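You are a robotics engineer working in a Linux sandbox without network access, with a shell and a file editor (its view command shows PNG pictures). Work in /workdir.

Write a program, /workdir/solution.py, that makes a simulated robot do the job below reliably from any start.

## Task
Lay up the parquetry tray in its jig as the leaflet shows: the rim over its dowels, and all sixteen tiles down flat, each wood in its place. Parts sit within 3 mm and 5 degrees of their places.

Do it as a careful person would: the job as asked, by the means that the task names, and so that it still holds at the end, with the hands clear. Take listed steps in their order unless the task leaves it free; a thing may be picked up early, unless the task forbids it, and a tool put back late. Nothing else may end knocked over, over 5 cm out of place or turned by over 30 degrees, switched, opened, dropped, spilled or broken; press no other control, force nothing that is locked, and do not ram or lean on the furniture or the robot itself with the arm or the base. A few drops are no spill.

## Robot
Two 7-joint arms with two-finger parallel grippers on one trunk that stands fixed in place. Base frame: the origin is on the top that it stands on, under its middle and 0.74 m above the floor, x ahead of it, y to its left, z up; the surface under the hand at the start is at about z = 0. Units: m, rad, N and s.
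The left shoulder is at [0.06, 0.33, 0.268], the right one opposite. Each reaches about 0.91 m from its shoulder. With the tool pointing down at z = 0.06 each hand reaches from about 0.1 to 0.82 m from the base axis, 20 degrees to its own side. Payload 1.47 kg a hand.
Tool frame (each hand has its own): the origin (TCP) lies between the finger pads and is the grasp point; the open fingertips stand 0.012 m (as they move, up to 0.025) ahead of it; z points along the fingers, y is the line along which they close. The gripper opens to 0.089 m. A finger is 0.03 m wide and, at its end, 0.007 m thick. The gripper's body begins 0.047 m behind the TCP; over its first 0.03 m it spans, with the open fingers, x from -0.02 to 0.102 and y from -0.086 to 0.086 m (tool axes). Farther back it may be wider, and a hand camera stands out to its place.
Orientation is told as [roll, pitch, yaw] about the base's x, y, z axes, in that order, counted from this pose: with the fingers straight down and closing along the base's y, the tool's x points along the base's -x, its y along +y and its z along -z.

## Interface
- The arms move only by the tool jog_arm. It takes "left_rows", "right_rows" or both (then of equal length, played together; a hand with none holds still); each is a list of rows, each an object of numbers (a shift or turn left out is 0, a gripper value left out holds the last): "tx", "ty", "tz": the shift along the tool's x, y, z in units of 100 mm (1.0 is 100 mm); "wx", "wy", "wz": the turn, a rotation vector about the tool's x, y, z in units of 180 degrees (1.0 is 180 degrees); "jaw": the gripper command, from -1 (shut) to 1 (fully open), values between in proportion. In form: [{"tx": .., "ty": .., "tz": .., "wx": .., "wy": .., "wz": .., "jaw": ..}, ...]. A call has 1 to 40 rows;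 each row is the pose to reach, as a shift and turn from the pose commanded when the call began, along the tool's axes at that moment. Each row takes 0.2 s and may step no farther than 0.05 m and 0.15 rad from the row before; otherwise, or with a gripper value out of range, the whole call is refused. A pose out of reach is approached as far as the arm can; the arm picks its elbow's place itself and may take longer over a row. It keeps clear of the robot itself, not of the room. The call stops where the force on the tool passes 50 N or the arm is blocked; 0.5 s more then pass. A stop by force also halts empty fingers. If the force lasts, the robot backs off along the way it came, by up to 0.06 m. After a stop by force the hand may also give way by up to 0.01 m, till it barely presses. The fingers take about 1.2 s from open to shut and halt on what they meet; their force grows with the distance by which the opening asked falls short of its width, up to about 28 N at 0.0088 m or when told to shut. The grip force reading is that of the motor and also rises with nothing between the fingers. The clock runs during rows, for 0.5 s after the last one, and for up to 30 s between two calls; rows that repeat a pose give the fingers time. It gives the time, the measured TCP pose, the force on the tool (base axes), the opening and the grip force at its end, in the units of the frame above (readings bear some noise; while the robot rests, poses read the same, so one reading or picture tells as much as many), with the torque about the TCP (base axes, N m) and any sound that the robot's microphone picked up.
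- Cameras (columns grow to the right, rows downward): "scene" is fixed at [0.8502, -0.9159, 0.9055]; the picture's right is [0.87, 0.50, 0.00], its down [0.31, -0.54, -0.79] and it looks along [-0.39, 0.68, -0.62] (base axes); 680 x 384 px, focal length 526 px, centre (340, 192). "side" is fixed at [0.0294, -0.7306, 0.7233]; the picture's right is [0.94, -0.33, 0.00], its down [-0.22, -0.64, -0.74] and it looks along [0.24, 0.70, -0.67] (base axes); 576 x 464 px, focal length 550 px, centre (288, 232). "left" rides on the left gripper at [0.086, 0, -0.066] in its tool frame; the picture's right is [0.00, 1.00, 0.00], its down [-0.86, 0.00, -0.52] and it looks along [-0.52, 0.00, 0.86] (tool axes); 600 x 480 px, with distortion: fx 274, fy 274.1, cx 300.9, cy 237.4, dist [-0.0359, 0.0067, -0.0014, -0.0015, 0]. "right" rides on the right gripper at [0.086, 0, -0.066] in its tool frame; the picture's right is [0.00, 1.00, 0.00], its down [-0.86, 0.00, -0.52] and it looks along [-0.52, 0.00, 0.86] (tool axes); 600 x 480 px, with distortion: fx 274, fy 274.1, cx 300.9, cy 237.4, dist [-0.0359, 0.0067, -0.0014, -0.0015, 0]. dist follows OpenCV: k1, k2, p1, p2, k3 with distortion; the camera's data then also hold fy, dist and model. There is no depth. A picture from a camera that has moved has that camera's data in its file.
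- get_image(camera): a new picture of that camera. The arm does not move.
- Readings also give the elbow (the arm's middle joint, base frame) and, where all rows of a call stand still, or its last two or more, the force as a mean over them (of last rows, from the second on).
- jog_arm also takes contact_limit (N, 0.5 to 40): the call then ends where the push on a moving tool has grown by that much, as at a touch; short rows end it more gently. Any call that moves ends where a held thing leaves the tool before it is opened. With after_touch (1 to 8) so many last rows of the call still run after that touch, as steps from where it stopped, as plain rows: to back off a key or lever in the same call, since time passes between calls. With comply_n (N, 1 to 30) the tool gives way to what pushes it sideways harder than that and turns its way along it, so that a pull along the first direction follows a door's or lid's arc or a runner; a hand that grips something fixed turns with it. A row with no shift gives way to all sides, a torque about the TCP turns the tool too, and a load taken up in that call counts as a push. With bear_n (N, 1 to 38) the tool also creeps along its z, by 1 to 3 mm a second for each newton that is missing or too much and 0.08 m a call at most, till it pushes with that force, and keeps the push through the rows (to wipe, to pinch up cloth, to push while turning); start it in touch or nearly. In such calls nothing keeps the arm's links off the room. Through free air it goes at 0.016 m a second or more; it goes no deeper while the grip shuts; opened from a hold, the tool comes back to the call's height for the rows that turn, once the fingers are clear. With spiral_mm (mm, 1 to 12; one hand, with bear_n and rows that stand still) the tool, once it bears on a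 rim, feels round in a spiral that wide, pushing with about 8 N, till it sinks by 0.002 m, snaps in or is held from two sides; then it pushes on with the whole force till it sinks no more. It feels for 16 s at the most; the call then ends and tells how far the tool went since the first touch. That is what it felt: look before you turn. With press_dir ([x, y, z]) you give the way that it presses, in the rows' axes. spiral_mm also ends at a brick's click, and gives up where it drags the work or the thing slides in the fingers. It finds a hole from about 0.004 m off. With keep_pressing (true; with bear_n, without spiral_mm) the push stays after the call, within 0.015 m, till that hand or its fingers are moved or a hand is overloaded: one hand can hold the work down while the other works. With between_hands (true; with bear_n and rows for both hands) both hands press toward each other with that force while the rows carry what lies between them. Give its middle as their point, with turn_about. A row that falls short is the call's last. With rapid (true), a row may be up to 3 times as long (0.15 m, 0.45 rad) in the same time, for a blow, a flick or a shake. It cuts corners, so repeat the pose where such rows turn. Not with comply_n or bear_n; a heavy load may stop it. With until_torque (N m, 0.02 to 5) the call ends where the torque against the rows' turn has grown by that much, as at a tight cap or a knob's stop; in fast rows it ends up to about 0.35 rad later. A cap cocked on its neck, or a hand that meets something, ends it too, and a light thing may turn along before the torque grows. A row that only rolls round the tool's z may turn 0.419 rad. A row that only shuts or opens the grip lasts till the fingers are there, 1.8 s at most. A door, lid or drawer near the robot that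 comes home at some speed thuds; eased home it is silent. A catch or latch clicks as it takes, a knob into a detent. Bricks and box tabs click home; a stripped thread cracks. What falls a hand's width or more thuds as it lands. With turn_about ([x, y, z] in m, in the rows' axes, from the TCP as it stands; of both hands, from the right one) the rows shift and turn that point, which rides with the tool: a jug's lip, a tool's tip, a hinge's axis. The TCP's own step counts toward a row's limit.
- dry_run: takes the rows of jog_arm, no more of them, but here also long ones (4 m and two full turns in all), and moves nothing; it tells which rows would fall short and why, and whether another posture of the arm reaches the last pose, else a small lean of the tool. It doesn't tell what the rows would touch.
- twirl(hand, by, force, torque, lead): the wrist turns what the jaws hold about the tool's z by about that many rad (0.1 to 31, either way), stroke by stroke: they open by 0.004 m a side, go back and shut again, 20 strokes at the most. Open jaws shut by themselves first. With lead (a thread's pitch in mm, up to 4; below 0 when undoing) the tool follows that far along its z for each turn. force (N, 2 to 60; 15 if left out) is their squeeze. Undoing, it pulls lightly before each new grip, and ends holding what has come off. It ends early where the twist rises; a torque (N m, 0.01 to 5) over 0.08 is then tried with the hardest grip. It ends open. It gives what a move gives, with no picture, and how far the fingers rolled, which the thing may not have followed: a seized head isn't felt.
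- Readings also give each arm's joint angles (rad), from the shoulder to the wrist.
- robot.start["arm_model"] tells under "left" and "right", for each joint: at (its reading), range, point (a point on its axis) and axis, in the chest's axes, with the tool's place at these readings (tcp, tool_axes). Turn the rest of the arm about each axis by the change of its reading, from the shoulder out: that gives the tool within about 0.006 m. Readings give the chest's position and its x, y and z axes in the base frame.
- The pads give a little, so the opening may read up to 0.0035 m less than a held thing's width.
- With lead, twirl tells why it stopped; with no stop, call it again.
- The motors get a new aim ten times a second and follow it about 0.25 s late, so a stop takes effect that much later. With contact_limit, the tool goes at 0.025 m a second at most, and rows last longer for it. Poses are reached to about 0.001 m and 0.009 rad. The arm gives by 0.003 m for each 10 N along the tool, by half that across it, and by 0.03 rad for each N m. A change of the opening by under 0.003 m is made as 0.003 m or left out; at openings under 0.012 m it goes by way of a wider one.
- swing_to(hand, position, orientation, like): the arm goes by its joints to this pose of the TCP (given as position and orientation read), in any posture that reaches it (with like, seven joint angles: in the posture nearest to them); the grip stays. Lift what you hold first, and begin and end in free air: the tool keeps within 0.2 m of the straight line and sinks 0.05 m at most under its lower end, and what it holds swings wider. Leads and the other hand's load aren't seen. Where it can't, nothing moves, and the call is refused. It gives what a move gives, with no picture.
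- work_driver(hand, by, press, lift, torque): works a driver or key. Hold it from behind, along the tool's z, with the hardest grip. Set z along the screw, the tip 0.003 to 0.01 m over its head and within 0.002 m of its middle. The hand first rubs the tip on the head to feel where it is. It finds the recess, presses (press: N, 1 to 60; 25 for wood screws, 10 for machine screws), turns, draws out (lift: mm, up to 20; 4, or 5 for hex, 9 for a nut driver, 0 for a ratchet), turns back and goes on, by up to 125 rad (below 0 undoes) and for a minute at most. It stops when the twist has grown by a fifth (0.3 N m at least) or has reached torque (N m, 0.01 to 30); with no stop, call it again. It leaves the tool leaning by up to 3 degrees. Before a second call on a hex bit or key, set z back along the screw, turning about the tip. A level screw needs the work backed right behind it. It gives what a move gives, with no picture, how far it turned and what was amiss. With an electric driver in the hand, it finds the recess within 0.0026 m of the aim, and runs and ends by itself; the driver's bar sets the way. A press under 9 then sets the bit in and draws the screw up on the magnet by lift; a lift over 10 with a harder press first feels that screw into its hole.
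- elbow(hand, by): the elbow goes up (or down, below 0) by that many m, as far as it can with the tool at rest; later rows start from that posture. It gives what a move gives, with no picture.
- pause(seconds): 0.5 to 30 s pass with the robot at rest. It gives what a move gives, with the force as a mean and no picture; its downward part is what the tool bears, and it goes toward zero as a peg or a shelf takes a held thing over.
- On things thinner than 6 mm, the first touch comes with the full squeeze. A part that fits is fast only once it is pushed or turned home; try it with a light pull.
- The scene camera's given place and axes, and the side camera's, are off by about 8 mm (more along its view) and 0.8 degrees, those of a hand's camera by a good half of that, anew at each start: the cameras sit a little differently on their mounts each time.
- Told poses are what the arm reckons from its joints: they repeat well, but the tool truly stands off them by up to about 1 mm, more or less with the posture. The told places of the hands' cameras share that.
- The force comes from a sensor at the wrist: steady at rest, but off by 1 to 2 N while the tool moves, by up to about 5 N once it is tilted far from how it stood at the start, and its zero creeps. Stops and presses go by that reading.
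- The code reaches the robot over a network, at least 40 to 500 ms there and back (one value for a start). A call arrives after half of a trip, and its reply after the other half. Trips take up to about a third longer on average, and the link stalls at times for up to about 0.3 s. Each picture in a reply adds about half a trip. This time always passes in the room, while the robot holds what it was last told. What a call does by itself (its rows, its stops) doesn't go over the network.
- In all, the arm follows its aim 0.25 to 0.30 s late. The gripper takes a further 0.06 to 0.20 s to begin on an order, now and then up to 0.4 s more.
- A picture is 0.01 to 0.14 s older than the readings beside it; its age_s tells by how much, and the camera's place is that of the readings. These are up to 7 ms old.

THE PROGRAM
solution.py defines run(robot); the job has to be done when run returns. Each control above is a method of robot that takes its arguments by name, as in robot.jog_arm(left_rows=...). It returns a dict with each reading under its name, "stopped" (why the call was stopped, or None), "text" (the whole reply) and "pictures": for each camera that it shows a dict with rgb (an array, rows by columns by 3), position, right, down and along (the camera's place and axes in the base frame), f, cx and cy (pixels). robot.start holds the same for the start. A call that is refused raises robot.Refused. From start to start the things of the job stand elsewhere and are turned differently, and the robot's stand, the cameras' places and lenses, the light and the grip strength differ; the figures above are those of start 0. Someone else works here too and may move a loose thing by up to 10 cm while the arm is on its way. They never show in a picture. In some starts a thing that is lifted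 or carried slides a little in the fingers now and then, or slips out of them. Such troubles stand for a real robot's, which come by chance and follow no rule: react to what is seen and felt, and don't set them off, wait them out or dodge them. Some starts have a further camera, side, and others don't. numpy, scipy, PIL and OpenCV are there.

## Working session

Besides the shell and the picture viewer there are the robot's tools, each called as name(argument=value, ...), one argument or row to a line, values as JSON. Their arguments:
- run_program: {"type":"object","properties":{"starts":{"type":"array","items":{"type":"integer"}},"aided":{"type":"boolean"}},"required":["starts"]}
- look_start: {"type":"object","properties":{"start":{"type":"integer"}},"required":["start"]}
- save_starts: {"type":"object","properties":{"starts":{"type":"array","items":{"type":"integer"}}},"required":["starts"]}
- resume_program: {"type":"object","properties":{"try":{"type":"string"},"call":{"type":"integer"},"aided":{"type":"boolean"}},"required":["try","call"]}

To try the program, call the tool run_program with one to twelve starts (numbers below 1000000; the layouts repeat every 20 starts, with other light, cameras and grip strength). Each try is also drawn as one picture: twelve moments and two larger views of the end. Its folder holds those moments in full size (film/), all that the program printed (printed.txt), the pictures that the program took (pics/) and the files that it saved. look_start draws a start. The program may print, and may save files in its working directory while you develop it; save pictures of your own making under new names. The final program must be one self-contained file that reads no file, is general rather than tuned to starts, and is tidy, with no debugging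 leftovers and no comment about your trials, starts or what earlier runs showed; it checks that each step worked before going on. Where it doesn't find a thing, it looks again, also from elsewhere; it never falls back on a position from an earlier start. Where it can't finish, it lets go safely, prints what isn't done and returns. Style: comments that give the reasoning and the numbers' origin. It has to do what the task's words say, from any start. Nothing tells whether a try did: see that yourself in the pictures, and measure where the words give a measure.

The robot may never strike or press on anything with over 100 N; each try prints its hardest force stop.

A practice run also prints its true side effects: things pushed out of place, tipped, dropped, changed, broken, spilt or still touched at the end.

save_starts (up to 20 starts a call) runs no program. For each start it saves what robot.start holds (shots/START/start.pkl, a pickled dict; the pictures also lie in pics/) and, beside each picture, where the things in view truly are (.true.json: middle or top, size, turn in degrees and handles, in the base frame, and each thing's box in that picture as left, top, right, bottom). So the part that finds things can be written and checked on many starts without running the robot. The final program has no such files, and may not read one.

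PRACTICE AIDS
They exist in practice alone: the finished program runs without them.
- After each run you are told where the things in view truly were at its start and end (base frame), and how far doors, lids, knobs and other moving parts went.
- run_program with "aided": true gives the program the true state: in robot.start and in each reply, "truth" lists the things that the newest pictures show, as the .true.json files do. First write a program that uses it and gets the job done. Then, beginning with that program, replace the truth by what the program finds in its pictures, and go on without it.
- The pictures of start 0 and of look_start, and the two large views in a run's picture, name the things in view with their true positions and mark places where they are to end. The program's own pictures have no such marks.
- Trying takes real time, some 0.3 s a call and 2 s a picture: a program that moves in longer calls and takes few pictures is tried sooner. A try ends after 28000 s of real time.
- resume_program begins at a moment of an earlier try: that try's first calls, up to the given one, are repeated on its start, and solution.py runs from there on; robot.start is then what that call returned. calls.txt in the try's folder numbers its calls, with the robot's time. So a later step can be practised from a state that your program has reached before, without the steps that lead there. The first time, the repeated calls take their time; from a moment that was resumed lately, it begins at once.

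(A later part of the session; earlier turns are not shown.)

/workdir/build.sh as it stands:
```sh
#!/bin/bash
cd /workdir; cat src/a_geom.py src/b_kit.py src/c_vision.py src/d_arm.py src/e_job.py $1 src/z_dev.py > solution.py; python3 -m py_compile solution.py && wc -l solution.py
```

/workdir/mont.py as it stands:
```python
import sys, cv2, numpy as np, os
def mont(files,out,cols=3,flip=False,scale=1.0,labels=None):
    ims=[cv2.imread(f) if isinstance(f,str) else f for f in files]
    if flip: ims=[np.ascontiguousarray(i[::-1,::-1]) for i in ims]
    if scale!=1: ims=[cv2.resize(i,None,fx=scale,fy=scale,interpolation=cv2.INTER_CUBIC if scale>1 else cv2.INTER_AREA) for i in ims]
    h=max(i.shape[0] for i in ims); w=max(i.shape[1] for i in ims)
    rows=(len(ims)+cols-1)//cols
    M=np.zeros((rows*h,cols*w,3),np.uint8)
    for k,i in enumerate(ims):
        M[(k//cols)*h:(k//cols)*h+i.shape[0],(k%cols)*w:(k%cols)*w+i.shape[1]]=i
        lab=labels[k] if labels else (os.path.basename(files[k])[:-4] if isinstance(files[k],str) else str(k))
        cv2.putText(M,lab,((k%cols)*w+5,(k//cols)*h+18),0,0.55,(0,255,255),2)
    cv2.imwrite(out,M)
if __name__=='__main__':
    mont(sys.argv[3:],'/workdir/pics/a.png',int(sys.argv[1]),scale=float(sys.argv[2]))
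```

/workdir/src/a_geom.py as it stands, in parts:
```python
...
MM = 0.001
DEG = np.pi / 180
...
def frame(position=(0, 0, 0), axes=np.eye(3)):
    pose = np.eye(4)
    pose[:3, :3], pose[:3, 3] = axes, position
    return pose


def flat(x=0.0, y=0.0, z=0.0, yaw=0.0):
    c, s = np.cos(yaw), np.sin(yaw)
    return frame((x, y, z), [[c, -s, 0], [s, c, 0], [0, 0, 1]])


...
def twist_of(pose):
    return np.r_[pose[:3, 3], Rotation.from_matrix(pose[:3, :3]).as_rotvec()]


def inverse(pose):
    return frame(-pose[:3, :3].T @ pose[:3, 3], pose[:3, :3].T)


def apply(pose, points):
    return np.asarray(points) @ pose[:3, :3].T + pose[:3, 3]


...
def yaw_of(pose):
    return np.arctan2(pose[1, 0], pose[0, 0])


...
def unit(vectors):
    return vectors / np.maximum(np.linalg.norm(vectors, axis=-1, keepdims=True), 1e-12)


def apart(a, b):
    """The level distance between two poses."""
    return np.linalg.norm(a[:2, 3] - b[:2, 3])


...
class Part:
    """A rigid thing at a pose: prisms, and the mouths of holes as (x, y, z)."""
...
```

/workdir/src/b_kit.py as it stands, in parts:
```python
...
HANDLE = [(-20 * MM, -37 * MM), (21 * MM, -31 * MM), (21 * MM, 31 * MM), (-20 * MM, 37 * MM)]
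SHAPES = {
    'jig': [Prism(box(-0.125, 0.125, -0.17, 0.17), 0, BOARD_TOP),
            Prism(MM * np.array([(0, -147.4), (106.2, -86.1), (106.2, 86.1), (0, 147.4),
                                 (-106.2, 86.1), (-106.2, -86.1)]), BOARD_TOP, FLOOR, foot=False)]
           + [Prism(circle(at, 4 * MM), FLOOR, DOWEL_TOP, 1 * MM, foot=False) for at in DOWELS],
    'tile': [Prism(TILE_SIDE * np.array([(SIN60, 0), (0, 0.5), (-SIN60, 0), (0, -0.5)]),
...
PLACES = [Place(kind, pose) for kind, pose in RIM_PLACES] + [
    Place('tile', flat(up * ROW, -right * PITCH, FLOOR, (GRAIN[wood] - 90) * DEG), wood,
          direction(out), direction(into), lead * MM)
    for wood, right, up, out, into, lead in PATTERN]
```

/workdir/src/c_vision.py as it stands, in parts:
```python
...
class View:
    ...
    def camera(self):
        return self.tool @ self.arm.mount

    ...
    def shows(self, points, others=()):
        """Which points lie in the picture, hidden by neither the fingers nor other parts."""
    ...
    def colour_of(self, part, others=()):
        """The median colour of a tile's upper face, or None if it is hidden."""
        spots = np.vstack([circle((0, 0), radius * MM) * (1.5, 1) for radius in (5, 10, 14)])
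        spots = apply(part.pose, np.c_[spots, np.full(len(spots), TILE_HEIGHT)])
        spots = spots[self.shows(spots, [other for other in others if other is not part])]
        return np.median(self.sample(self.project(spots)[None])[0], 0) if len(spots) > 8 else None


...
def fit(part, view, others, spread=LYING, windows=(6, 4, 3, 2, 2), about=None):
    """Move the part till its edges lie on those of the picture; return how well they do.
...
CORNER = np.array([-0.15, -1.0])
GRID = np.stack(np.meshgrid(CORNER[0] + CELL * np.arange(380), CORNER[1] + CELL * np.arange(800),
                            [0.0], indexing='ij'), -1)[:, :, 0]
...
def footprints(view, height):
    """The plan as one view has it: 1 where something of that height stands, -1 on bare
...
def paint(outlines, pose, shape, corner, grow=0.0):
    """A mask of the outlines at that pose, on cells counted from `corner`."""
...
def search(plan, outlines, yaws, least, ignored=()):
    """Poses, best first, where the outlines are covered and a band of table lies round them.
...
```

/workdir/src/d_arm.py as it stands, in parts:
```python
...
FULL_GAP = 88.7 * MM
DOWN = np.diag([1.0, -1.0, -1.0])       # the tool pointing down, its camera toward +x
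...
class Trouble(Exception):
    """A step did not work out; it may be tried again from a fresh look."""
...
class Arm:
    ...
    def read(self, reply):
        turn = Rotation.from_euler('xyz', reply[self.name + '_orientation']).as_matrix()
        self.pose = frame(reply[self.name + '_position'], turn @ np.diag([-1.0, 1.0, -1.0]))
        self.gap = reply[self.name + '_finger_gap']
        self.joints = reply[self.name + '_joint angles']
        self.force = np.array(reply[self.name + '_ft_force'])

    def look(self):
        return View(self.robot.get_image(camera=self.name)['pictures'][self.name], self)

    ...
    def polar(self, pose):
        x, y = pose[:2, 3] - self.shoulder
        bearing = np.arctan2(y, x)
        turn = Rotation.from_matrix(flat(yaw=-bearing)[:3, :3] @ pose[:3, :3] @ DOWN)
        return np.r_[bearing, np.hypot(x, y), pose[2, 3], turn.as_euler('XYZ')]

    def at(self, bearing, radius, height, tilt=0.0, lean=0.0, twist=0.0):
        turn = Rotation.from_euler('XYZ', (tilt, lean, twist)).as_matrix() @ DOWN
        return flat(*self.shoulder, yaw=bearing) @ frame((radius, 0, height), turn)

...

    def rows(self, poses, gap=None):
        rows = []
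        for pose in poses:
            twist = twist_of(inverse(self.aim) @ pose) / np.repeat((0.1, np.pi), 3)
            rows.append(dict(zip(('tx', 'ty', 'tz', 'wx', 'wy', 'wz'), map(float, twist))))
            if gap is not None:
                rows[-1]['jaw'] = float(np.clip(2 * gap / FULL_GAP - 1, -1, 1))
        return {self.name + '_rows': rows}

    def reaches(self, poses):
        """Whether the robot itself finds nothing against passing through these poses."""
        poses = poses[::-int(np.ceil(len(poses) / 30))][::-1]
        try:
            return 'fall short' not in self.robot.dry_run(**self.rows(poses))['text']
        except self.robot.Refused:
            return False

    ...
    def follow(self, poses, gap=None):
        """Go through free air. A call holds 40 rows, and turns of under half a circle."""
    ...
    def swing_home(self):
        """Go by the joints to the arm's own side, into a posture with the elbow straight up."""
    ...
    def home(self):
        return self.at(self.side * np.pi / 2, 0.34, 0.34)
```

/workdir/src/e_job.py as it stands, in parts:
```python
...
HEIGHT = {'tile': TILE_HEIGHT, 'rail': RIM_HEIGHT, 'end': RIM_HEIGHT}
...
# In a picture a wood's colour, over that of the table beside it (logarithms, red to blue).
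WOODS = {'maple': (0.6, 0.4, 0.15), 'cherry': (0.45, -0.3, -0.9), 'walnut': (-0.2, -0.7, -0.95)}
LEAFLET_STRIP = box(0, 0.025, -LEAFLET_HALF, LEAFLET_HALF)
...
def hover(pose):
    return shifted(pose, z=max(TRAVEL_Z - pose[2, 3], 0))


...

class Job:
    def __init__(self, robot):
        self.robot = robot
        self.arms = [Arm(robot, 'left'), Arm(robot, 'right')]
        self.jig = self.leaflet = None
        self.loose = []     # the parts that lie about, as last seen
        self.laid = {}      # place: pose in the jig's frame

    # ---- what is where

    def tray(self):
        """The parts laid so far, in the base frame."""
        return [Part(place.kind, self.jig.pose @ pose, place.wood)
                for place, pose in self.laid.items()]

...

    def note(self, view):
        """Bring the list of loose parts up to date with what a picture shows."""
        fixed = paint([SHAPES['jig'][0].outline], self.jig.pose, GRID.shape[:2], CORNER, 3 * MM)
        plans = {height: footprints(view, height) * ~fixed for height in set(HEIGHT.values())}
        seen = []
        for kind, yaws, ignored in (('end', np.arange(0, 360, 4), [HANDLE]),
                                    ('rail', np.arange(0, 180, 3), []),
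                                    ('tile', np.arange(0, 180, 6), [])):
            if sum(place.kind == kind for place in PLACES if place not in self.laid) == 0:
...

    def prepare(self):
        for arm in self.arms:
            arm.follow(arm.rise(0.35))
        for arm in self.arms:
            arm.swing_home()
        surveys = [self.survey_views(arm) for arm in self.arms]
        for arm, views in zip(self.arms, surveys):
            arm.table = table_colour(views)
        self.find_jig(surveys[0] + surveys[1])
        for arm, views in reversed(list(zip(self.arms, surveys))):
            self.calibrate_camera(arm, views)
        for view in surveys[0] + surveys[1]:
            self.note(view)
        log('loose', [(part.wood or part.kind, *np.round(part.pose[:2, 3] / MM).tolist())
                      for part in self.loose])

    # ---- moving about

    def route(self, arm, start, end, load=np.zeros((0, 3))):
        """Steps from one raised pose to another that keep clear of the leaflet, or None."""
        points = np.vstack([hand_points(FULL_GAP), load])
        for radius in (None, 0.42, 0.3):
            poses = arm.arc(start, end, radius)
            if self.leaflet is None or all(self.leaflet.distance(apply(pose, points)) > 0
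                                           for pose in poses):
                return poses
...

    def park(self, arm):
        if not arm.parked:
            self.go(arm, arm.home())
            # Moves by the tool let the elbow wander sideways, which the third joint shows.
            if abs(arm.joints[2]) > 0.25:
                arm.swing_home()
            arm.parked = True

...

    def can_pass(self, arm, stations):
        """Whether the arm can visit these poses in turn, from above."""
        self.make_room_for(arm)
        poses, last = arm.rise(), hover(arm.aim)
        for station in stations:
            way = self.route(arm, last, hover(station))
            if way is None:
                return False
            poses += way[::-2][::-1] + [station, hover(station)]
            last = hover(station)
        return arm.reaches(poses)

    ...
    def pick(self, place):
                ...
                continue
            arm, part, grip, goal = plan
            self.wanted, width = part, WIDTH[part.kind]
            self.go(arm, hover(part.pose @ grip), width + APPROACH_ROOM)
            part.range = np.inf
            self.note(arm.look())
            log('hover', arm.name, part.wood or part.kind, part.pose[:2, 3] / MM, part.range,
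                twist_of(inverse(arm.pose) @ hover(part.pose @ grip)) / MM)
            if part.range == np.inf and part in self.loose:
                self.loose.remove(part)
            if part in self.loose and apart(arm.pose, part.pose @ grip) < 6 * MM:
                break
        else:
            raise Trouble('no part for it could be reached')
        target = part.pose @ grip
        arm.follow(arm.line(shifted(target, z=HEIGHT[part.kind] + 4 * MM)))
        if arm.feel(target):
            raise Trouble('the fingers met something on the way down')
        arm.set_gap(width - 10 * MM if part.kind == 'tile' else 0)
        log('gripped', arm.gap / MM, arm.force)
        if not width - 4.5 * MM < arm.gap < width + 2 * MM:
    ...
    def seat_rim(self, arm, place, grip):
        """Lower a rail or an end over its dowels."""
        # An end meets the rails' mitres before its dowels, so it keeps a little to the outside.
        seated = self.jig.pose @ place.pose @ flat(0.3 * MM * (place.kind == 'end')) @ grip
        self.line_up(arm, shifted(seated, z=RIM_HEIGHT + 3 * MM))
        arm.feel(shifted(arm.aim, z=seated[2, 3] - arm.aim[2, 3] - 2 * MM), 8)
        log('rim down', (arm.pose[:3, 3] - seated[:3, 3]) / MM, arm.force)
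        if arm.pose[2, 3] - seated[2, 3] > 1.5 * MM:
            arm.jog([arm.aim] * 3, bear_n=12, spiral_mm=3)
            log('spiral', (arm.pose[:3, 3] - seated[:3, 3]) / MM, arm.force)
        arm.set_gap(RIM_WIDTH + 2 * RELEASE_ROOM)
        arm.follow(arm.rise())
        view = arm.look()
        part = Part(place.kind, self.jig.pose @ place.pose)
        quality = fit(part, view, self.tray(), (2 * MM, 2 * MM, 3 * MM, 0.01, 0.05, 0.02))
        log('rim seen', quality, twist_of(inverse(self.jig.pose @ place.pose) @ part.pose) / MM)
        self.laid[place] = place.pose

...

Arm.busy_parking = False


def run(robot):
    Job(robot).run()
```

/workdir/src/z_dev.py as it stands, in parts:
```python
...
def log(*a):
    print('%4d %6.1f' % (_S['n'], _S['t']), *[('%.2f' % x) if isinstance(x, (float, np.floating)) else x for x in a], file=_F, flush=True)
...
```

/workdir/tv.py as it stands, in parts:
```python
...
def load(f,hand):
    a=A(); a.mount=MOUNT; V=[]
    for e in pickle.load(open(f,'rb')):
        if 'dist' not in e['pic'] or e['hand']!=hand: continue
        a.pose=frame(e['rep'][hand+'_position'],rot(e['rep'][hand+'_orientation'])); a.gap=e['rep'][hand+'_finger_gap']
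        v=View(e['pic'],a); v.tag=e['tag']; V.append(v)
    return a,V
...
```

```bash
cd /workdir/runs/006_start4 && cut -c1-220 log.txt | grep -v '^  ' | head -100; ls pics
```

```text
<run_path>.Trouble: no part for it can be reached

000_left.json
000_left.png
000_right.json
000_right.png
000_scene.json
000_scene.png
000_side.json
000_side.png
007_left.json
007_left.png
009_left.json
009_left.png
012_left.json
012_left.png
016_right.json
016_right.png
018_right.json
018_right.png
021_right.json
021_right.png
024_right.json
024_right.png
026_right.json
026_right.png
029_right.json
029_right.png
037_left.json
037_left.png
040_left.json
040_left.png
042_left.json
042_left.png
046_left.json
046_left.png
052_left.json
052_left.png
060_left.json
060_left.png
066_left.json
066_left.png
```

```bash
cd /workdir/runs/006_start4 && cut -c1-200 log.txt | grep -v seen | sed 's/  */ /g' | head -60; grep seen log.txt | sed 's/  */ /g' | cut -c1-120 | head -70
```

```text
 22 45.6 calibrated right 0.97 [ 2.49 2.1 7.07 -2.18 0.61 2.28] [309.62 0.04] -1.70
 32 71.0 calibrated left 0.94 [-0.76 1.03 11.48 7.42 -2.42 -2.26] [309.9 -0.04] -0.03
 32 71.0 loose [('walnut', 476.0, 367.0), ('walnut', 167.0, 339.0), ('end', 231.0, 489.0), ('maple', 466.0, 240.0), ('rail', 269.0, 456.0), ('walnut', 387.0, 242.0), ('maple', 307.0, 243.0), ('mapl
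 32 71.0 == rim rail at (96, 0) mm in the jig
 35 84.7 hover left rail [ 481.43 -127.41] inf [-0.25 -0.27 0.5 -0. 2. -3.06]
 36 84.7 dry left hand would fall short: row 8, 9, 10, 11, 12 (row 8: joint 2, 7 at its end (1 is at the shoulder); short by 0.006 m and 0.454 
 37 84.7 dry left hand would fall short: row 15, 16, 17, 18, 19, 20 (row 15: joint 2, 7 at its end (1 is at the shoulder); short by 0.005 m and
 40 88.4 hover left rail [487.06 106.08] 0.19 [ 0.27 -0.5 -1.4 -4. -7. -0.92]
 43 94.0 gripped 18.00 [-0.2 0.4 0.1]
 43 94.0 goal [0. 0.] [ 0. 0. 33.]
 46 101.6 in hand 0.95 [-1.04 0.18 -0.17 11.64 -3.86 2.05] 18.00
 46 101.6 jig 0.97 [ 0.05 0.11 -0.66]
 47 103.0 line up [-0.35 0.21 0.17 2.36 -0.15 0.4 ]
 48 105.4 rim down [ 0.19 -0.25 0.47] [-0.6 0.2 0.2]
 51 107.8 == rim rail at (-96, 0) mm in the jig
 52 107.8 dry left hand would fall short: row 18, 19, 20 (row 18: the arm would meet the robot's body; short by 0.026 m and 1.833 rad; another p
 54 107.8 dry left hand would fall short: row 19, 20, 21 (row 19: the arm would meet the robot's body; short by 0.026 m and 1.937 rad; another p
 56 107.8 dry left hand would fall short: row 19, 20, 21 (row 19: the arm would meet the robot's body; short by 0.028 m and 2.025 rad; another p
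 58 107.8 dry left hand would fall short: row 18, 19, 20 (row 18: the arm would meet the robot's body; short by 0.024 m and 1.745 rad; another p
 59 107.8 Traceback (most recent call last):
 File "solution.py", line 1218, in run
 try: _run(_Rec(robot))
 ~~~~^^^^^^^^^^^^^
 File "solution.py", line 1187, in run
 Job(robot).run()
 ~~~~~~~~~~~~~~^^
 File "solution.py", line 1178, in run
 self.lay(place)
 ~~~~~~~~^^^^^^^
 File "solution.py", line 1125, in lay
 arm, part, grip, goal = self.pick(place)
 ~~~~~~~~~^^^^^^^
 File "solution.py", line 969, in pick
 self.pull_out(place)
 ~~~~~~~~~~~~~^^^^^^^
 File "solution.py", line 1167, in pull_out
 raise Trouble('no part for it can be reached')
<run_path>.Trouble: no part for it can be reached

 32 71.0 seen walnut [472.98 366.38] 27.31 0.90 1.00 [-0.1 -0.46 -0.69]
 32 71.0 seen walnut [165.05 339.77] 45.56 0.87 0.95 [-0.31 -0.73 -1.02]
 32 71.0 seen end [230.62 489.01] 88.94 0.79 1.00 
 32 71.0 seen maple [464.39 242.27] 60.46 0.65 0.83 [0.48 0.37 0.25]
 32 71.0 seen cherry [509.55 151.6 ] 87.16 0.65 0.50 [ 0.23 -0.06 -0.5 ]
 32 71.0 seen rail [269.1 455.63] -31.58 0.62 0.60 
 32 71.0 seen walnut [386.5 241.83] 60.61 0.93 1.00 [-0.03 -0.43 -0.71]
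 32 71.0 seen maple [465.82 239.94] 58.03 0.91 0.68 [0.48 0.37 0.31]
 32 71.0 seen walnut [475.84 366.51] 29.15 0.90 0.96 [-0.04 -0.44 -0.7 ]
 32 71.0 seen maple [306.44 239.86] 60.30 0.89 0.93 [0.48 0.37 0.27]
 32 71.0 seen walnut [166.5 339.43] 46.72 0.89 0.95 [-0.2 -0.64 -0.96]
 32 71.0 seen maple [386.29 332.78] 59.38 0.88 1.00 [0.48 0.37 0.31]
 32 71.0 seen walnut [126.56 206.97] 69.86 0.88 1.00 [-0.03 -0.46 -0.78]
 32 71.0 seen cherry [282.66 344.03] 61.63 0.84 0.84 [ 0.48 -0.04 -0.61]
 32 71.0 seen end [232.59 487.9 ] 88.64 0.75 0.97 
 32 71.0 seen rail [487.11 104.97] -111.50 0.71 0.82 
 32 71.0 seen maple [466.9 243.17] 60.83 0.91 0.73 [0.48 0.37 0.31]
 32 71.0 seen walnut [385.98 242.09] 61.57 0.91 0.80 [-0.18 -0.62 -0.94]
 32 71.0 seen cherry [ 306.85 -242.42] 120.13 0.89 1.00 [ 0.48 -0.08 -0.61]
 32 71.0 seen walnut [473.65 366.15] 26.03 0.89 1.00 [-0.21 -0.67 -1.01]
 32 71.0 seen walnut [126.09 206.84] 68.34 0.89 1.00 [-0.21 -0.65 -0.99]
 32 71.0 seen maple [386.72 334.77] 59.78 0.88 0.83 [0.48 0.37 0.21]
 32 71.0 seen walnut [166.17 339.45] 45.62 0.87 1.00 [-0.37 -0.86 -1.25]
 32 71.0 seen maple [307.11 242.67] 59.22 0.85 0.80 [0.48 0.37 0.11]
 32 71.0 seen maple [ 184.03 -232.8 ] 111.23 0.82 0.86 [0.48 0.37 0.28]
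 32 71.0 seen cherry [ 216.61 -341.98] 105.42 0.80 1.00 [ 0.48 -0.1 -0.63]
 32 71.0 seen cherry [282.69 344.84] 61.43 0.75 1.00 [ 0.41 -0.24 -0.85]
 32 71.0 seen rail [487.18 106.78] -111.56 0.71 1.00 
 32 71.0 seen cherry [30.4 -2.73] 84.74 0.67 0.50 [ 0.01 -0.12 -0.23]
 32 71.0 seen cherry [158.07 437.81] 3.03 0.62 0.71 [ 0.26 -0.11 -0.66]
 32 71.0 seen walnut [ 551.41 -282.48] 108.52 0.91 1.00 [-0.12 -0.57 -0.88]
 32 71.0 seen maple [ 184.97 -232.58] 111.90 0.89 1.00 [0.6 0.44 0.24]
 32 71.0 seen end [ 229.43 -507.03] -71.87 0.83 1.00 
 32 71.0 seen cherry [ 217.04 -341.6 ] 105.28 0.82 1.00 [ 0.45 -0.19 -0.78]
 32 71.0 seen rail [ 247. -474.06] 48.05 0.63 0.51 
 32 71.0 seen maple [ 385.58 -333.53] 123.27 0.92 1.00 [0.62 0.43 0.2 ]
 32 71.0 seen cherry [ 465.05 -242.2 ] 119.21 0.92 1.00 [ 0.52 -0.08 -0.64]
 32 71.0 seen walnut [ 306.03 -338.28] 115.02 0.91 0.80 [-0.22 -0.69 -1.04]
 32 71.0 seen walnut [ 550.83 -282.18] 108.79 0.91 1.00 [-0.06 -0.47 -0.74]
 32 71.0 seen maple [ 381.06 -228.77] 101.68 0.91 1.00 [0.64 0.47 0.29]
 32 71.0 seen cherry [ 306.72 -241.72] 120.90 0.91 1.00 [ 0.48 -0.14 -0.71]
 32 71.0 seen maple [ 184.22 -232.24] 112.02 0.89 1.00 [0.63 0.46 0.26]
 32 71.0 seen end [ 228.86 -506.71] -71.90 0.85 0.89 
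 32 71.0 seen cherry [ 216.44 -341.31] 105.15 0.84 0.96 [ 0.4 -0.26 -0.86]
 32 71.0 seen rail [476.61 -94.4 ] -81.53 0.83 1.00 
 32 71.0 seen rail [472.73 -69.43] 98.67 0.69 0.53 
 32 71.0 seen rail [ 481.43 -127.41] 98.38 0.61 0.59 
 32 71.0 seen rail [ 171.27 -485.42] -11.65 0.60 0.54 
 32 71.0 seen cherry [ 464.51 -242.71] 120.06 0.92 1.00 [ 0.46 -0.12 -0.63]
 32 71.0 seen maple [ 385.76 -334.36] 122.25 0.91 1.00 [0.57 0.41 0.21]
 32 71.0 seen maple [ 380.8 -229.5] 102.40 0.91 0.80 [0.56 0.41 0.23]
 32 71.0 seen maple [307.06 242.6 ] 59.91 0.90 1.00 [0.53 0.32 0.06]
 32 71.0 seen walnut [ 550.79 -283. ] 107.85 0.90 1.00 [-0.1 -0.5 -0.76]
 32 71.0 seen walnut [125.8 207.29] 68.51 0.90 1.00 [-0.22 -0.68 -1.02]
 32 71.0 seen walnut [165.9 340.2] 45.67 0.89 1.00 [-0.4 -0.89 -1.27]
 32 71.0 seen cherry [ 306.58 -242.17] 119.81 0.89 1.00 [ 0.41 -0.2 -0.75]
 32 71.0 seen maple [ 183.69 -232.57] 111.14 0.89 0.93 [0.55 0.38 0.17]
 32 71.0 seen cherry [ 216.04 -341.97] 104.88 0.85 1.00 [ 0.38 -0.24 -0.8 ]
 32 71.0 seen rail [476.6 -94.54] -81.56 0.83 1.00 
 32 71.0 seen rail [471.54 -60.68] -81.54 0.65 0.50 
 32 71.0 seen rail [ 481.61 -128.49] 98.45 0.63 0.51 
 32 71.0 seen walnut [ 305.3 -338.58] 115.50 0.62 1.00 [-0.17 -0.6 -0.9 ]
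 35 84.7 seen rail [ 503.6 -143.56] 96.97 0.70 0.65 
 35 84.7 seen maple [ 379.55 -229.88] 101.80 0.62 0.57 [0.48 0.37 0.27]
 40 88.4 seen rail [487.06 106.08] -111.48 0.87 1.00 
 40 88.4 seen rail [499.37 137.34] 68.50 0.62 0.60 
 40 88.4 seen rail [473.38 71.27] 68.56 0.61 0.66 
 51 107.8 rim seen 0.90 [-1.47 -0.73 -2.01 -1.16 26.85 -1.92]
```

```bash
cd /workdir && python3 mont.py 3 0.9 runs/006_start4/pics/{007_left,009_left,046_left,052_left,060_left,066_left}.png; grep -n 'dry' runs/006_start4/log.txt | head -0; python3 - <<'E'
import pickle
f=open('/workdir/runs/006_start4/rec.pkl','rb'); R=[]
try:
    while 1: R.append(pickle.load(f))
except EOFError: pass
for i in (36,52):
    n,kw,rep=R[i]; print(rep['text']); print([round(r['wz'],2) for r in list(kw.values())[0]])
E
```

```text
left hand would fall short: row 8, 9, 10, 11, 12 (row 8: joint 2, 7 at its end (1 is at the shoulder); short by 0.006 m and 0.454 rad; another posture of the arm reaches the last pose)
[0.0, -0.09, -0.26, -0.43, -0.6, -0.77, -0.94, 0.89, 0.72, 0.72, 0.85, -0.98, -0.81, -0.64, -0.47, -0.3, -0.12, 0.05, 0.05]
left hand would fall short: row 18, 19, 20 (row 18: the arm would meet the robot's body; short by 0.026 m and 1.833 rad; another posture of the arm reaches the last pose)
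[0.08, 0.15, 0.23, 0.3, 0.38, 0.45, 0.53, 0.6, 0.68, 0.68, 0.68, 0.72, 0.77, 0.82, 0.86, 0.91, 0.95, -1.0, -1.0, -1.0]
```

View /workdir/pics/a.png

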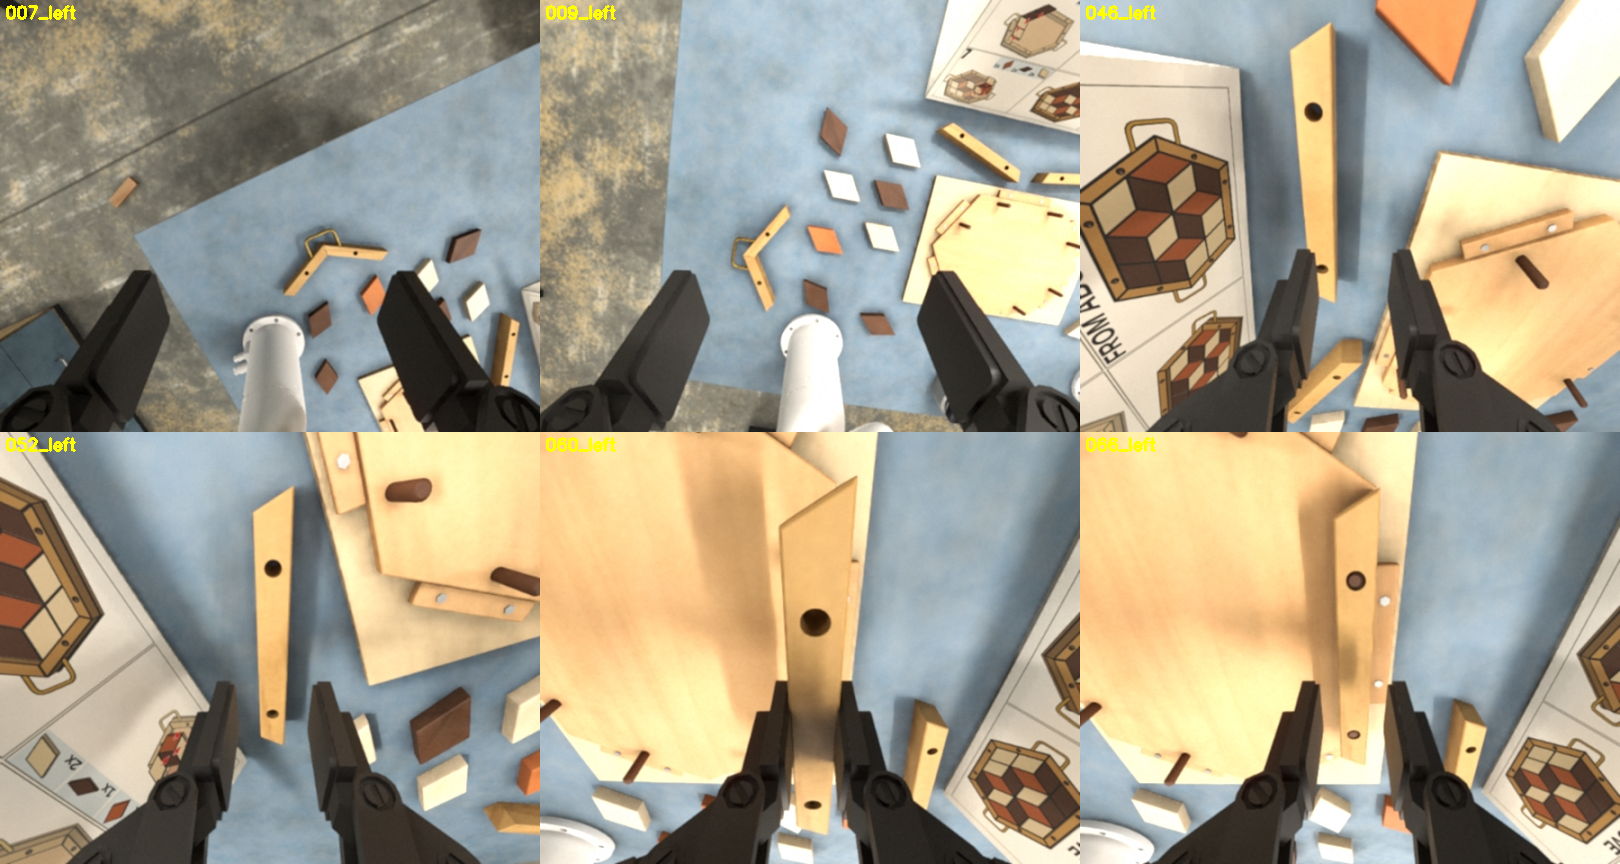

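```bash
cd /workdir/src && cat > ../ed.py <<'E'
def sub(f,a,b,n=1):
    f='/workdir/src/'+f; s=open(f).read(); assert s.count(a)>=1,('missing',a[:60]); assert n==0 or s.count(a)==n,('count',s.count(a),a[:60]); open(f,'w').write(s.replace(a,b))
def between(f,a,b,new):
    f='/workdir/src/'+f; s=open(f).read(); assert s.count(a)==1,('count',s.count(a),a[:60]); i=s.index(a); j=s.index(b,i+len(a)) if b else len(s); open(f,'w').write(s[:i]+new+s[j:])
E
cd .. && python3 - <<'E'
from ed import *
between('d_arm.py','    def rows(self','    def reaches','''    def rows(self, poses, gap=None):
        rows, turn = [], np.zeros(3)
        for pose in poses:
            shift, short = np.split(twist_of(inverse(self.aim) @ pose), 2)
            # Past half a circle, a rotation vector has to go on growing instead of flipping over.
            turn = min((short + laps * 2 * np.pi * unit(short) for laps in (0, -1, 1)),
                       key=lambda vector: np.linalg.norm(vector - turn))
            values = np.r_[shift / 0.1, turn / np.pi].tolist()
            rows.append(dict(zip(('tx', 'ty', 'tz', 'wx', 'wy', 'wz'), values)))
            if gap is not None:
                rows[-1]['jaw'] = float(np.clip(2 * gap / FULL_GAP - 1, -1, 1))
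        return {self.name + '_rows': rows}

''')
between('e_job.py','    def note(self','    def prepare','''    def spot_parts(self, view, plans):
        """The loose parts that a picture shows."""
        matches = []
        for kind, yaws, ignored in (('end', np.arange(0, 360, 4), [HANDLE]),
                                    ('rail', np.arange(0, 180, 3), []),
                                    ('tile', np.arange(0, 180, 6), [])):
            if any(place.kind == kind and place not in self.laid for place in PLACES):
                outlines = [prism.outline for prism in SHAPES[kind]]
                matches += [(score, Part(kind, pose)) for score, pose in
                            search(plans[HEIGHT[kind]], outlines, yaws * DEG, 0.62, ignored)]
        parts = []
        for score, part in sorted(matches, key=lambda match: -match[0]):
            part.score = score
            if not any(overlap(part, other) for other in parts):
                parts.append(part)
        others, seen = [self.jig] + self.tray() + parts, []
        for part in parts:
            # The outline hardly tells which way a rail's mitres face; its edges do.
            start, fits = part.pose, []
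            for turn in (0, np.pi) if part.kind == 'rail' else (0,):
                part.pose = start @ flat(yaw=turn)
                fits.append((fit(part, view, others), part.pose))
            quality, part.pose = max(fits, key=lambda result: result[0])
            part.range = np.linalg.norm(view.camera[:3, 3] - part.pose[:3, 3])
            part.wood = wood_of(part, view, others) if part.kind == 'tile' else None
            log('  seen', part.wood or part.kind, part.pose[:2, 3] / MM, yaw_of(part.pose) / DEG,
                part.score, [round(float(f[0]), 2) for f in fits], getattr(part, 'col', ''))
            if quality > 0.66 and (part.wood or part.kind != 'tile'):
                seen.append(part)
        return seen

    def note(self, view):
        """Bring the list of loose parts up to date with what a picture shows."""
        jig = paint([SHAPES['jig'][0].outline], self.jig.pose, GRID.shape[:2], CORNER, 3 * MM)
        plans = {height: footprints(view, height) * ~jig for height in set(HEIGHT.values())}
        seen = self.spot_parts(view, plans)
        for old in list(self.loose):
            twin = next((part for part in seen if part.kind == old.kind and overlap(part, old)),
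                        None)
            if twin:
                seen.remove(twin)
                if twin.range < old.range or apart(twin.pose, old.pose) > 8 * MM:
                    vars(old).update(vars(twin))
                continue
            mask = paint([prism.outline for prism in old.prisms], old.pose, GRID.shape[:2], CORNER)
            if np.mean(plans[HEIGHT[old.kind]][mask] < -0.5) > 0.35:
                self.loose.remove(old)
        for part in seen:
            rivals = [old for old in self.loose if overlap(part, old)]
            if all(part.score > old.score for old in rivals):
                self.loose = [old for old in self.loose if old not in rivals] + [part]

''')
sub('e_job.py','''class Job:
''','''def overlap(a, b):
    """Whether two parts on the table would take up the same room."""
    return apart(a.pose, b.pose) < 0.25 and any(
        cv2.intersectConvexConvex(*(
            apply(part.pose, prism.start[prism.face_b[:, 2] > 0])[:, :2].astype(np.float32) / MM
            for part, prism in ((a, one), (b, other))))[0] > 300
        for one in a.prisms for other in b.prisms)


def wood_of(tile, view, others):
    """The wood whose colour a tile has, or None. Shade alters brightness more than hue."""
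    colour = view.colour_of(tile, others)
    if colour is None:
        return None
    colour = np.log((colour + 4) / (view.arm.table + 4))
    tile.col = colour
    misses = {wood: np.linalg.norm(miss - 0.5 * miss.mean())
              for wood, miss in ((wood, colour - own) for wood, own in WOODS.items())}
    wood = min(misses, key=misses.get)
    return wood if misses[wood] < 0.5 else None


class Job:
''')
sub('e_job.py',"WOODS = {'maple': (0.6, 0.4, 0.15), 'cherry': (0.45, -0.3, -0.9), 'walnut': (-0.2, -0.7, -0.95)}","WOODS = {'maple': (0.55, 0.4, 0.2), 'cherry': (0.45, -0.15, -0.7), 'walnut': (-0.2, -0.65, -0.95)}")
between('e_job.py','    def park(self','    def can_pass','''    def travel(self, arm, pose, gap=None, load=np.zeros((0, 3))):
        """Rise, and go over to a raised pose."""
        rise = arm.rise()
        way = self.route(arm, rise[-1] if rise else arm.aim, pose, load)
        if way is None:
            raise Trouble('the leaflet is in the way')
        if gap is not None:
            arm.follow(rise)
            rise = []
        arm.follow(rise + way, gap)

    def park(self, arm):
        if not arm.parked:
            self.travel(arm, arm.home())
            # Moves by the tool let the elbow wander sideways, which the third joint shows.
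            if abs(arm.joints[2]) > 0.25:
                arm.swing_home()
            arm.parked = True

    def make_room_for(self, arm):
        for other in self.arms:
            if other is not arm:
                self.park(other)

    def go(self, arm, *where, **how):
        self.make_room_for(arm)
        self.travel(arm, *where, **how)

''')
sub('e_job.py','''Arm.busy_parking = False


''','')
sub('e_job.py','''            if part.range == np.inf and part in self.loose:
                self.loose.remove(part)
            if part in self.loose and apart(arm.pose, part.pose @ grip) < 6 * MM:
                break
''','''            if part.range == np.inf:
                self.loose = [other for other in self.loose if other is not part]
                self.look_over(arm, part.pose)
            elif np.linalg.norm(twist_of(inverse(arm.pose) @ hover(part.pose @ grip))
                                * (1, 1, 0, 0, 0, 0.05)) < 7 * MM:
                break
''')
sub('e_job.py','''    # ---- moving about
''','''    def look_over(self, arm, pose):
        """Look at the surroundings of a spot from 0.3 m up, from two sides."""
        bearing, radius = arm.polar(pose @ frame(axes=DOWN))[:2]
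        for twist in (-60 * DEG, 60 * DEG):
            self.go(arm, arm.at(bearing, np.clip(radius, 0.25, 0.6), 0.25, twist=twist), FULL_GAP)
            self.note(arm.look())

    # ---- moving about
''')
sub('e_job.py','''        quality = fit(part, view, self.tray(), (2 * MM, 2 * MM, 3 * MM, 0.01, 0.05, 0.02))
''','''        quality = fit(part, view, self.tray(), windows=(3, 2, 2))
''')
sub('e_job.py','''        log('loose', [(part.wood or part.kind, *np.round(part.pose[:2, 3] / MM).tolist())
                      for part in self.loose])
''','''        log('loose', ''.join(sorted((part.wood or part.kind)[0] for part in self.loose)),
            self.leaflet and (self.leaflet.pose[:2, 3], round(yaw_of(self.leaflet.pose) / DEG)))
''')
E
./build.sh
```

```text
1258 solution.py
```

run_program(
  starts=[4,0,7],
)

```text
start 4: the program ran to its end; ended at 142 s after 63 calls; force stops 0; side effects: none; picture: runs/007_start4/film.png
truly, at the start (base frame, m): rim rail middle [0.487, 0.107, 0.013], turned -111.0 degrees; rim end middle [0.221, -0.483, 0.013], turned -72.0 degrees; rim rail middle [0.477, -0.094, 0.013], turned -82.0 degrees; rim end middle [0.231, 0.463, 0.013], turned 89.0 degrees; maple tile middle [0.465, 0.242, 0.007], turned -121.0 degrees; maple tile middle [0.381, -0.229, 0.007], turned -78.0 degrees; maple tile middle [0.386, 0.334, 0.007], turned -120.0 degrees; maple tile middle [0.185, -0.233, 0.007], turned -68.0 degrees; maple tile middle [0.307, 0.242, 0.007], turned -120.0 degrees; maple tile middle [0.386, -0.334, 0.007], turned -57.0 degrees; walnut tile middle [0.127, 0.207, 0.007], turned -111.0 degrees; walnut tile middle [0.474, 0.366, 0.007], turned -153.0 degrees; walnut tile middle [0.166, 0.339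, 0.007], turned -134.0 degrees; walnut tile middle [0.307, -0.339, 0.007], turned -65.0 degrees; walnut tile middle [0.551, -0.283, 0.007], turned -71.0 degrees; walnut tile middle [0.386, 0.242, 0.007], turned -119.0 degrees
truly, at the end (base frame, m): rim rail middle [0.406, -0.001, 0.032], turned 90.0 degrees; rim end middle [0.221, -0.483, 0.013], turned -72.0 degrees; rim rail middle [0.214, 0.001, 0.032], turned -90.0 degrees; rim end middle [0.231, 0.463, 0.013], turned 89.0 degrees; maple tile middle [0.465, 0.242, 0.007], turned -121.0 degrees; maple tile middle [0.381, -0.229, 0.007], turned -78.0 degrees; maple tile middle [0.386, 0.334, 0.007], turned -120.0 degrees; maple tile middle [0.185, -0.233, 0.007], turned -68.0 degrees; maple tile middle [0.307, 0.242, 0.007], turned -120.0 degrees; maple tile middle [0.386, -0.334, 0.007], turned -57.0 degrees; walnut tile middle [0.127, 0.207, 0.007], turned -111.0 degrees; walnut tile middle [0.474, 0.366, 0.007], turned -153.0 degrees; walnut tile middle [0.166, 0.339, 0.007], turned -134.0 degrees; walnut tile middle [0.307, -0.339, 0.007], turned -65.0 degrees; walnut tile middle [0.551, -0.283, 0.007], turned -71.0 degrees; walnut tile middle [0.386, 0.242, 0.007], turned -119.0 degrees
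, grip)
           ~~~~~~~~~~~~~^^^^^^^^^^^^^^^^^^
  File "solution.py", line 1079, in seat_rim
    arm.follow(arm.rise())
    ~~~~~~~~~~^^^^^^^^^^^^
  File "solution.py", line 643, in follow
    raise Trouble(stopped or f'the {self.name} arm fell short')
<run_path>.Trouble: the left arm fell short

start 0: the program ran to its end; ended at 188 s after 105 calls; force stops 0; side effects: none; picture: runs/007_start0/film.png
truly, at the start (base frame, m): rim rail middle [0.475, 0.18, 0.013], turned -82.0 degrees; rim end middle [0.337, -0.381, 0.013], turned -88.0 degrees; rim rail middle [0.486, -0.01, 0.013], turned -90.0 degrees; rim end middle [0.384, 0.588, 0.013], turned 61.0 degrees; maple tile middle [0.465, 0.342, 0.007], turned -121.0 degrees; maple tile middle [0.386, -0.142, 0.007], turned -61.0 degrees; maple tile middle [0.386, 0.434, 0.007], turned -120.0 degrees; maple tile middle [0.125, -0.135, 0.007], turned -45.0 degrees; maple tile middle [0.307, 0.342, 0.007], turned -120.0 degrees; maple tile middle [0.386, -0.234, 0.007], turned -57.0 degrees; walnut tile middle [0.149, 0.252, 0.007], turned -104.0 degrees; walnut tile middle [0.465, 0.434, 0.007], turned -119.0 degrees; walnut tile middle [0.202, 0.429, 0.007], turned -139.0 degrees; walnut tile middle [0.31, -0.262, 0.007], turned -93.0 degrees; walnut tile middle [0.557, -0.205, 0.007], turned -62.0 degrees; walnut tile middle [0.386, 0.342, 0.007], turned -119.0 degrees
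truly, at the end (base frame, m): rim rail middle [0.214, 0.101, 0.032], turned -90.0 degrees; rim end middle [0.337, -0.381, 0.013], turned -88.0 degrees; rim rail middle [0.406, 0.1, 0.032], turned -90.0 degrees; rim end middle [0.384, 0.588, 0.013], turned 61.0 degrees; maple tile middle [0.465, 0.342, 0.007], turned -121.0 degrees; maple tile middle [0.386, -0.142, 0.007], turned -61.0 degrees; maple tile middle [0.386, 0.434, 0.007], turned -120.0 degrees; maple tile middle [0.125, -0.135, 0.007], turned -45.0 degrees; maple tile middle [0.307, 0.342, 0.007], turned -120.0 degrees; maple tile middle [0.386, -0.234, 0.007], turned -57.0 degrees; walnut tile middle [0.149, 0.252, 0.007], turned -104.0 degrees; walnut tile middle [0.465, 0.434, 0.007], turned -119.0 degrees; walnut tile middle [0.202, 0.429, 0.007], turned -139.0 degrees; walnut tile middle [0.31, -0.262, 0.007], turned -93.0 degrees; walnut tile middle [0.557, -0.205, 0.007], turned -62.0 degrees; walnut tile middle [0.386, 0.342, 0.007], turned -119.0 degrees
ce)
    ~~~~~~~~^^^^^^^
  File "solution.py", line 1166, in lay
    arm, part, grip, goal = self.pick(place)
                            ~~~~~~~~~^^^^^^^
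  File "solution.py", line 1024, in pick
    raise Trouble('no part for it could be reached')
<run_path>.Trouble: no part for it could be reached

start 7: the program ran to its end; ended at 95 s after 50 calls; force stops 0; side effects: none; picture: runs/007_start7/film.png
truly, at the start (base frame, m): rim rail middle [0.465, 0.08, 0.013], turned -93.0 degrees; rim end middle [0.381, -0.459, 0.013], turned -90.0 degrees; rim rail middle [0.486, -0.11, 0.013], turned -90.0 degrees; rim end middle [0.335, 0.466, 0.013], turned 84.0 degrees; maple tile middle [0.465, 0.242, 0.007], turned -121.0 degrees; maple tile middle [0.386, -0.242, 0.007], turned -61.0 degrees; maple tile middle [0.379, 0.339, 0.007], turned -102.0 degrees; maple tile middle [0.124, -0.215, 0.007], turned -54.0 degrees; maple tile middle [0.307, 0.242, 0.007], turned -120.0 degrees; maple tile middle [0.386, -0.334, 0.007], turned -57.0 degrees; walnut tile middle [0.158, 0.219, 0.007], turned -126.0 degrees; walnut tile middle [0.551, 0.266, 0.007], turned -112.0 degrees; walnut tile middle [0.2, 0.336, 0.007], turned -113.0 degrees; walnut tile middle [0.307, -0.334, 0.007], turned -62.0 degrees; walnut tile middle [0.46, -0.35, 0.007], turned -95.0 degrees; walnut tile middle [0.386, 0.242, 0.007], turned -119.0 degrees
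truly, at the end (base frame, m): rim rail middle [0.406, -0.001, 0.032], turned 90.0 degrees; rim end middle [0.381, -0.459, 0.013], turned -90.0 degrees; rim rail middle [0.486, -0.11, 0.013], turned -90.0 degrees; rim end middle [0.335, 0.466, 0.013], turned 84.0 degrees; maple tile middle [0.465, 0.242, 0.007], turned -121.0 degrees; maple tile middle [0.386, -0.242, 0.007], turned -61.0 degrees; maple tile middle [0.379, 0.339, 0.007], turned -102.0 degrees; maple tile middle [0.124, -0.215, 0.007], turned -54.0 degrees; maple tile middle [0.307, 0.242, 0.007], turned -120.0 degrees; maple tile middle [0.386, -0.334, 0.007], turned -57.0 degrees; walnut tile middle [0.158, 0.219, 0.007], turned -126.0 degrees; walnut tile middle [0.551, 0.266, 0.007], turned -112.0 degrees; walnut tile middle [0.2, 0.336, 0.007], turned -113.0 degrees; walnut tile middle [0.307, -0.334, 0.007], turned -62.0 degrees; walnut tile middle [0.46, -0.35, 0.007], turned -95.0 degrees; walnut tile middle [0.386, 0.242, 0.007], turned -119.0 degrees
 self.pick(place)
                            ~~~~~~~~~^^^^^^^
  File "solution.py", line 1008, in pick
    self.pull_out(place)
    ~~~~~~~~~~~~~^^^^^^^
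  File "solution.py", line 1208, in pull_out
    raise Trouble('no part for it can be reached')
<run_path>.Trouble: no part for it can be reached
```

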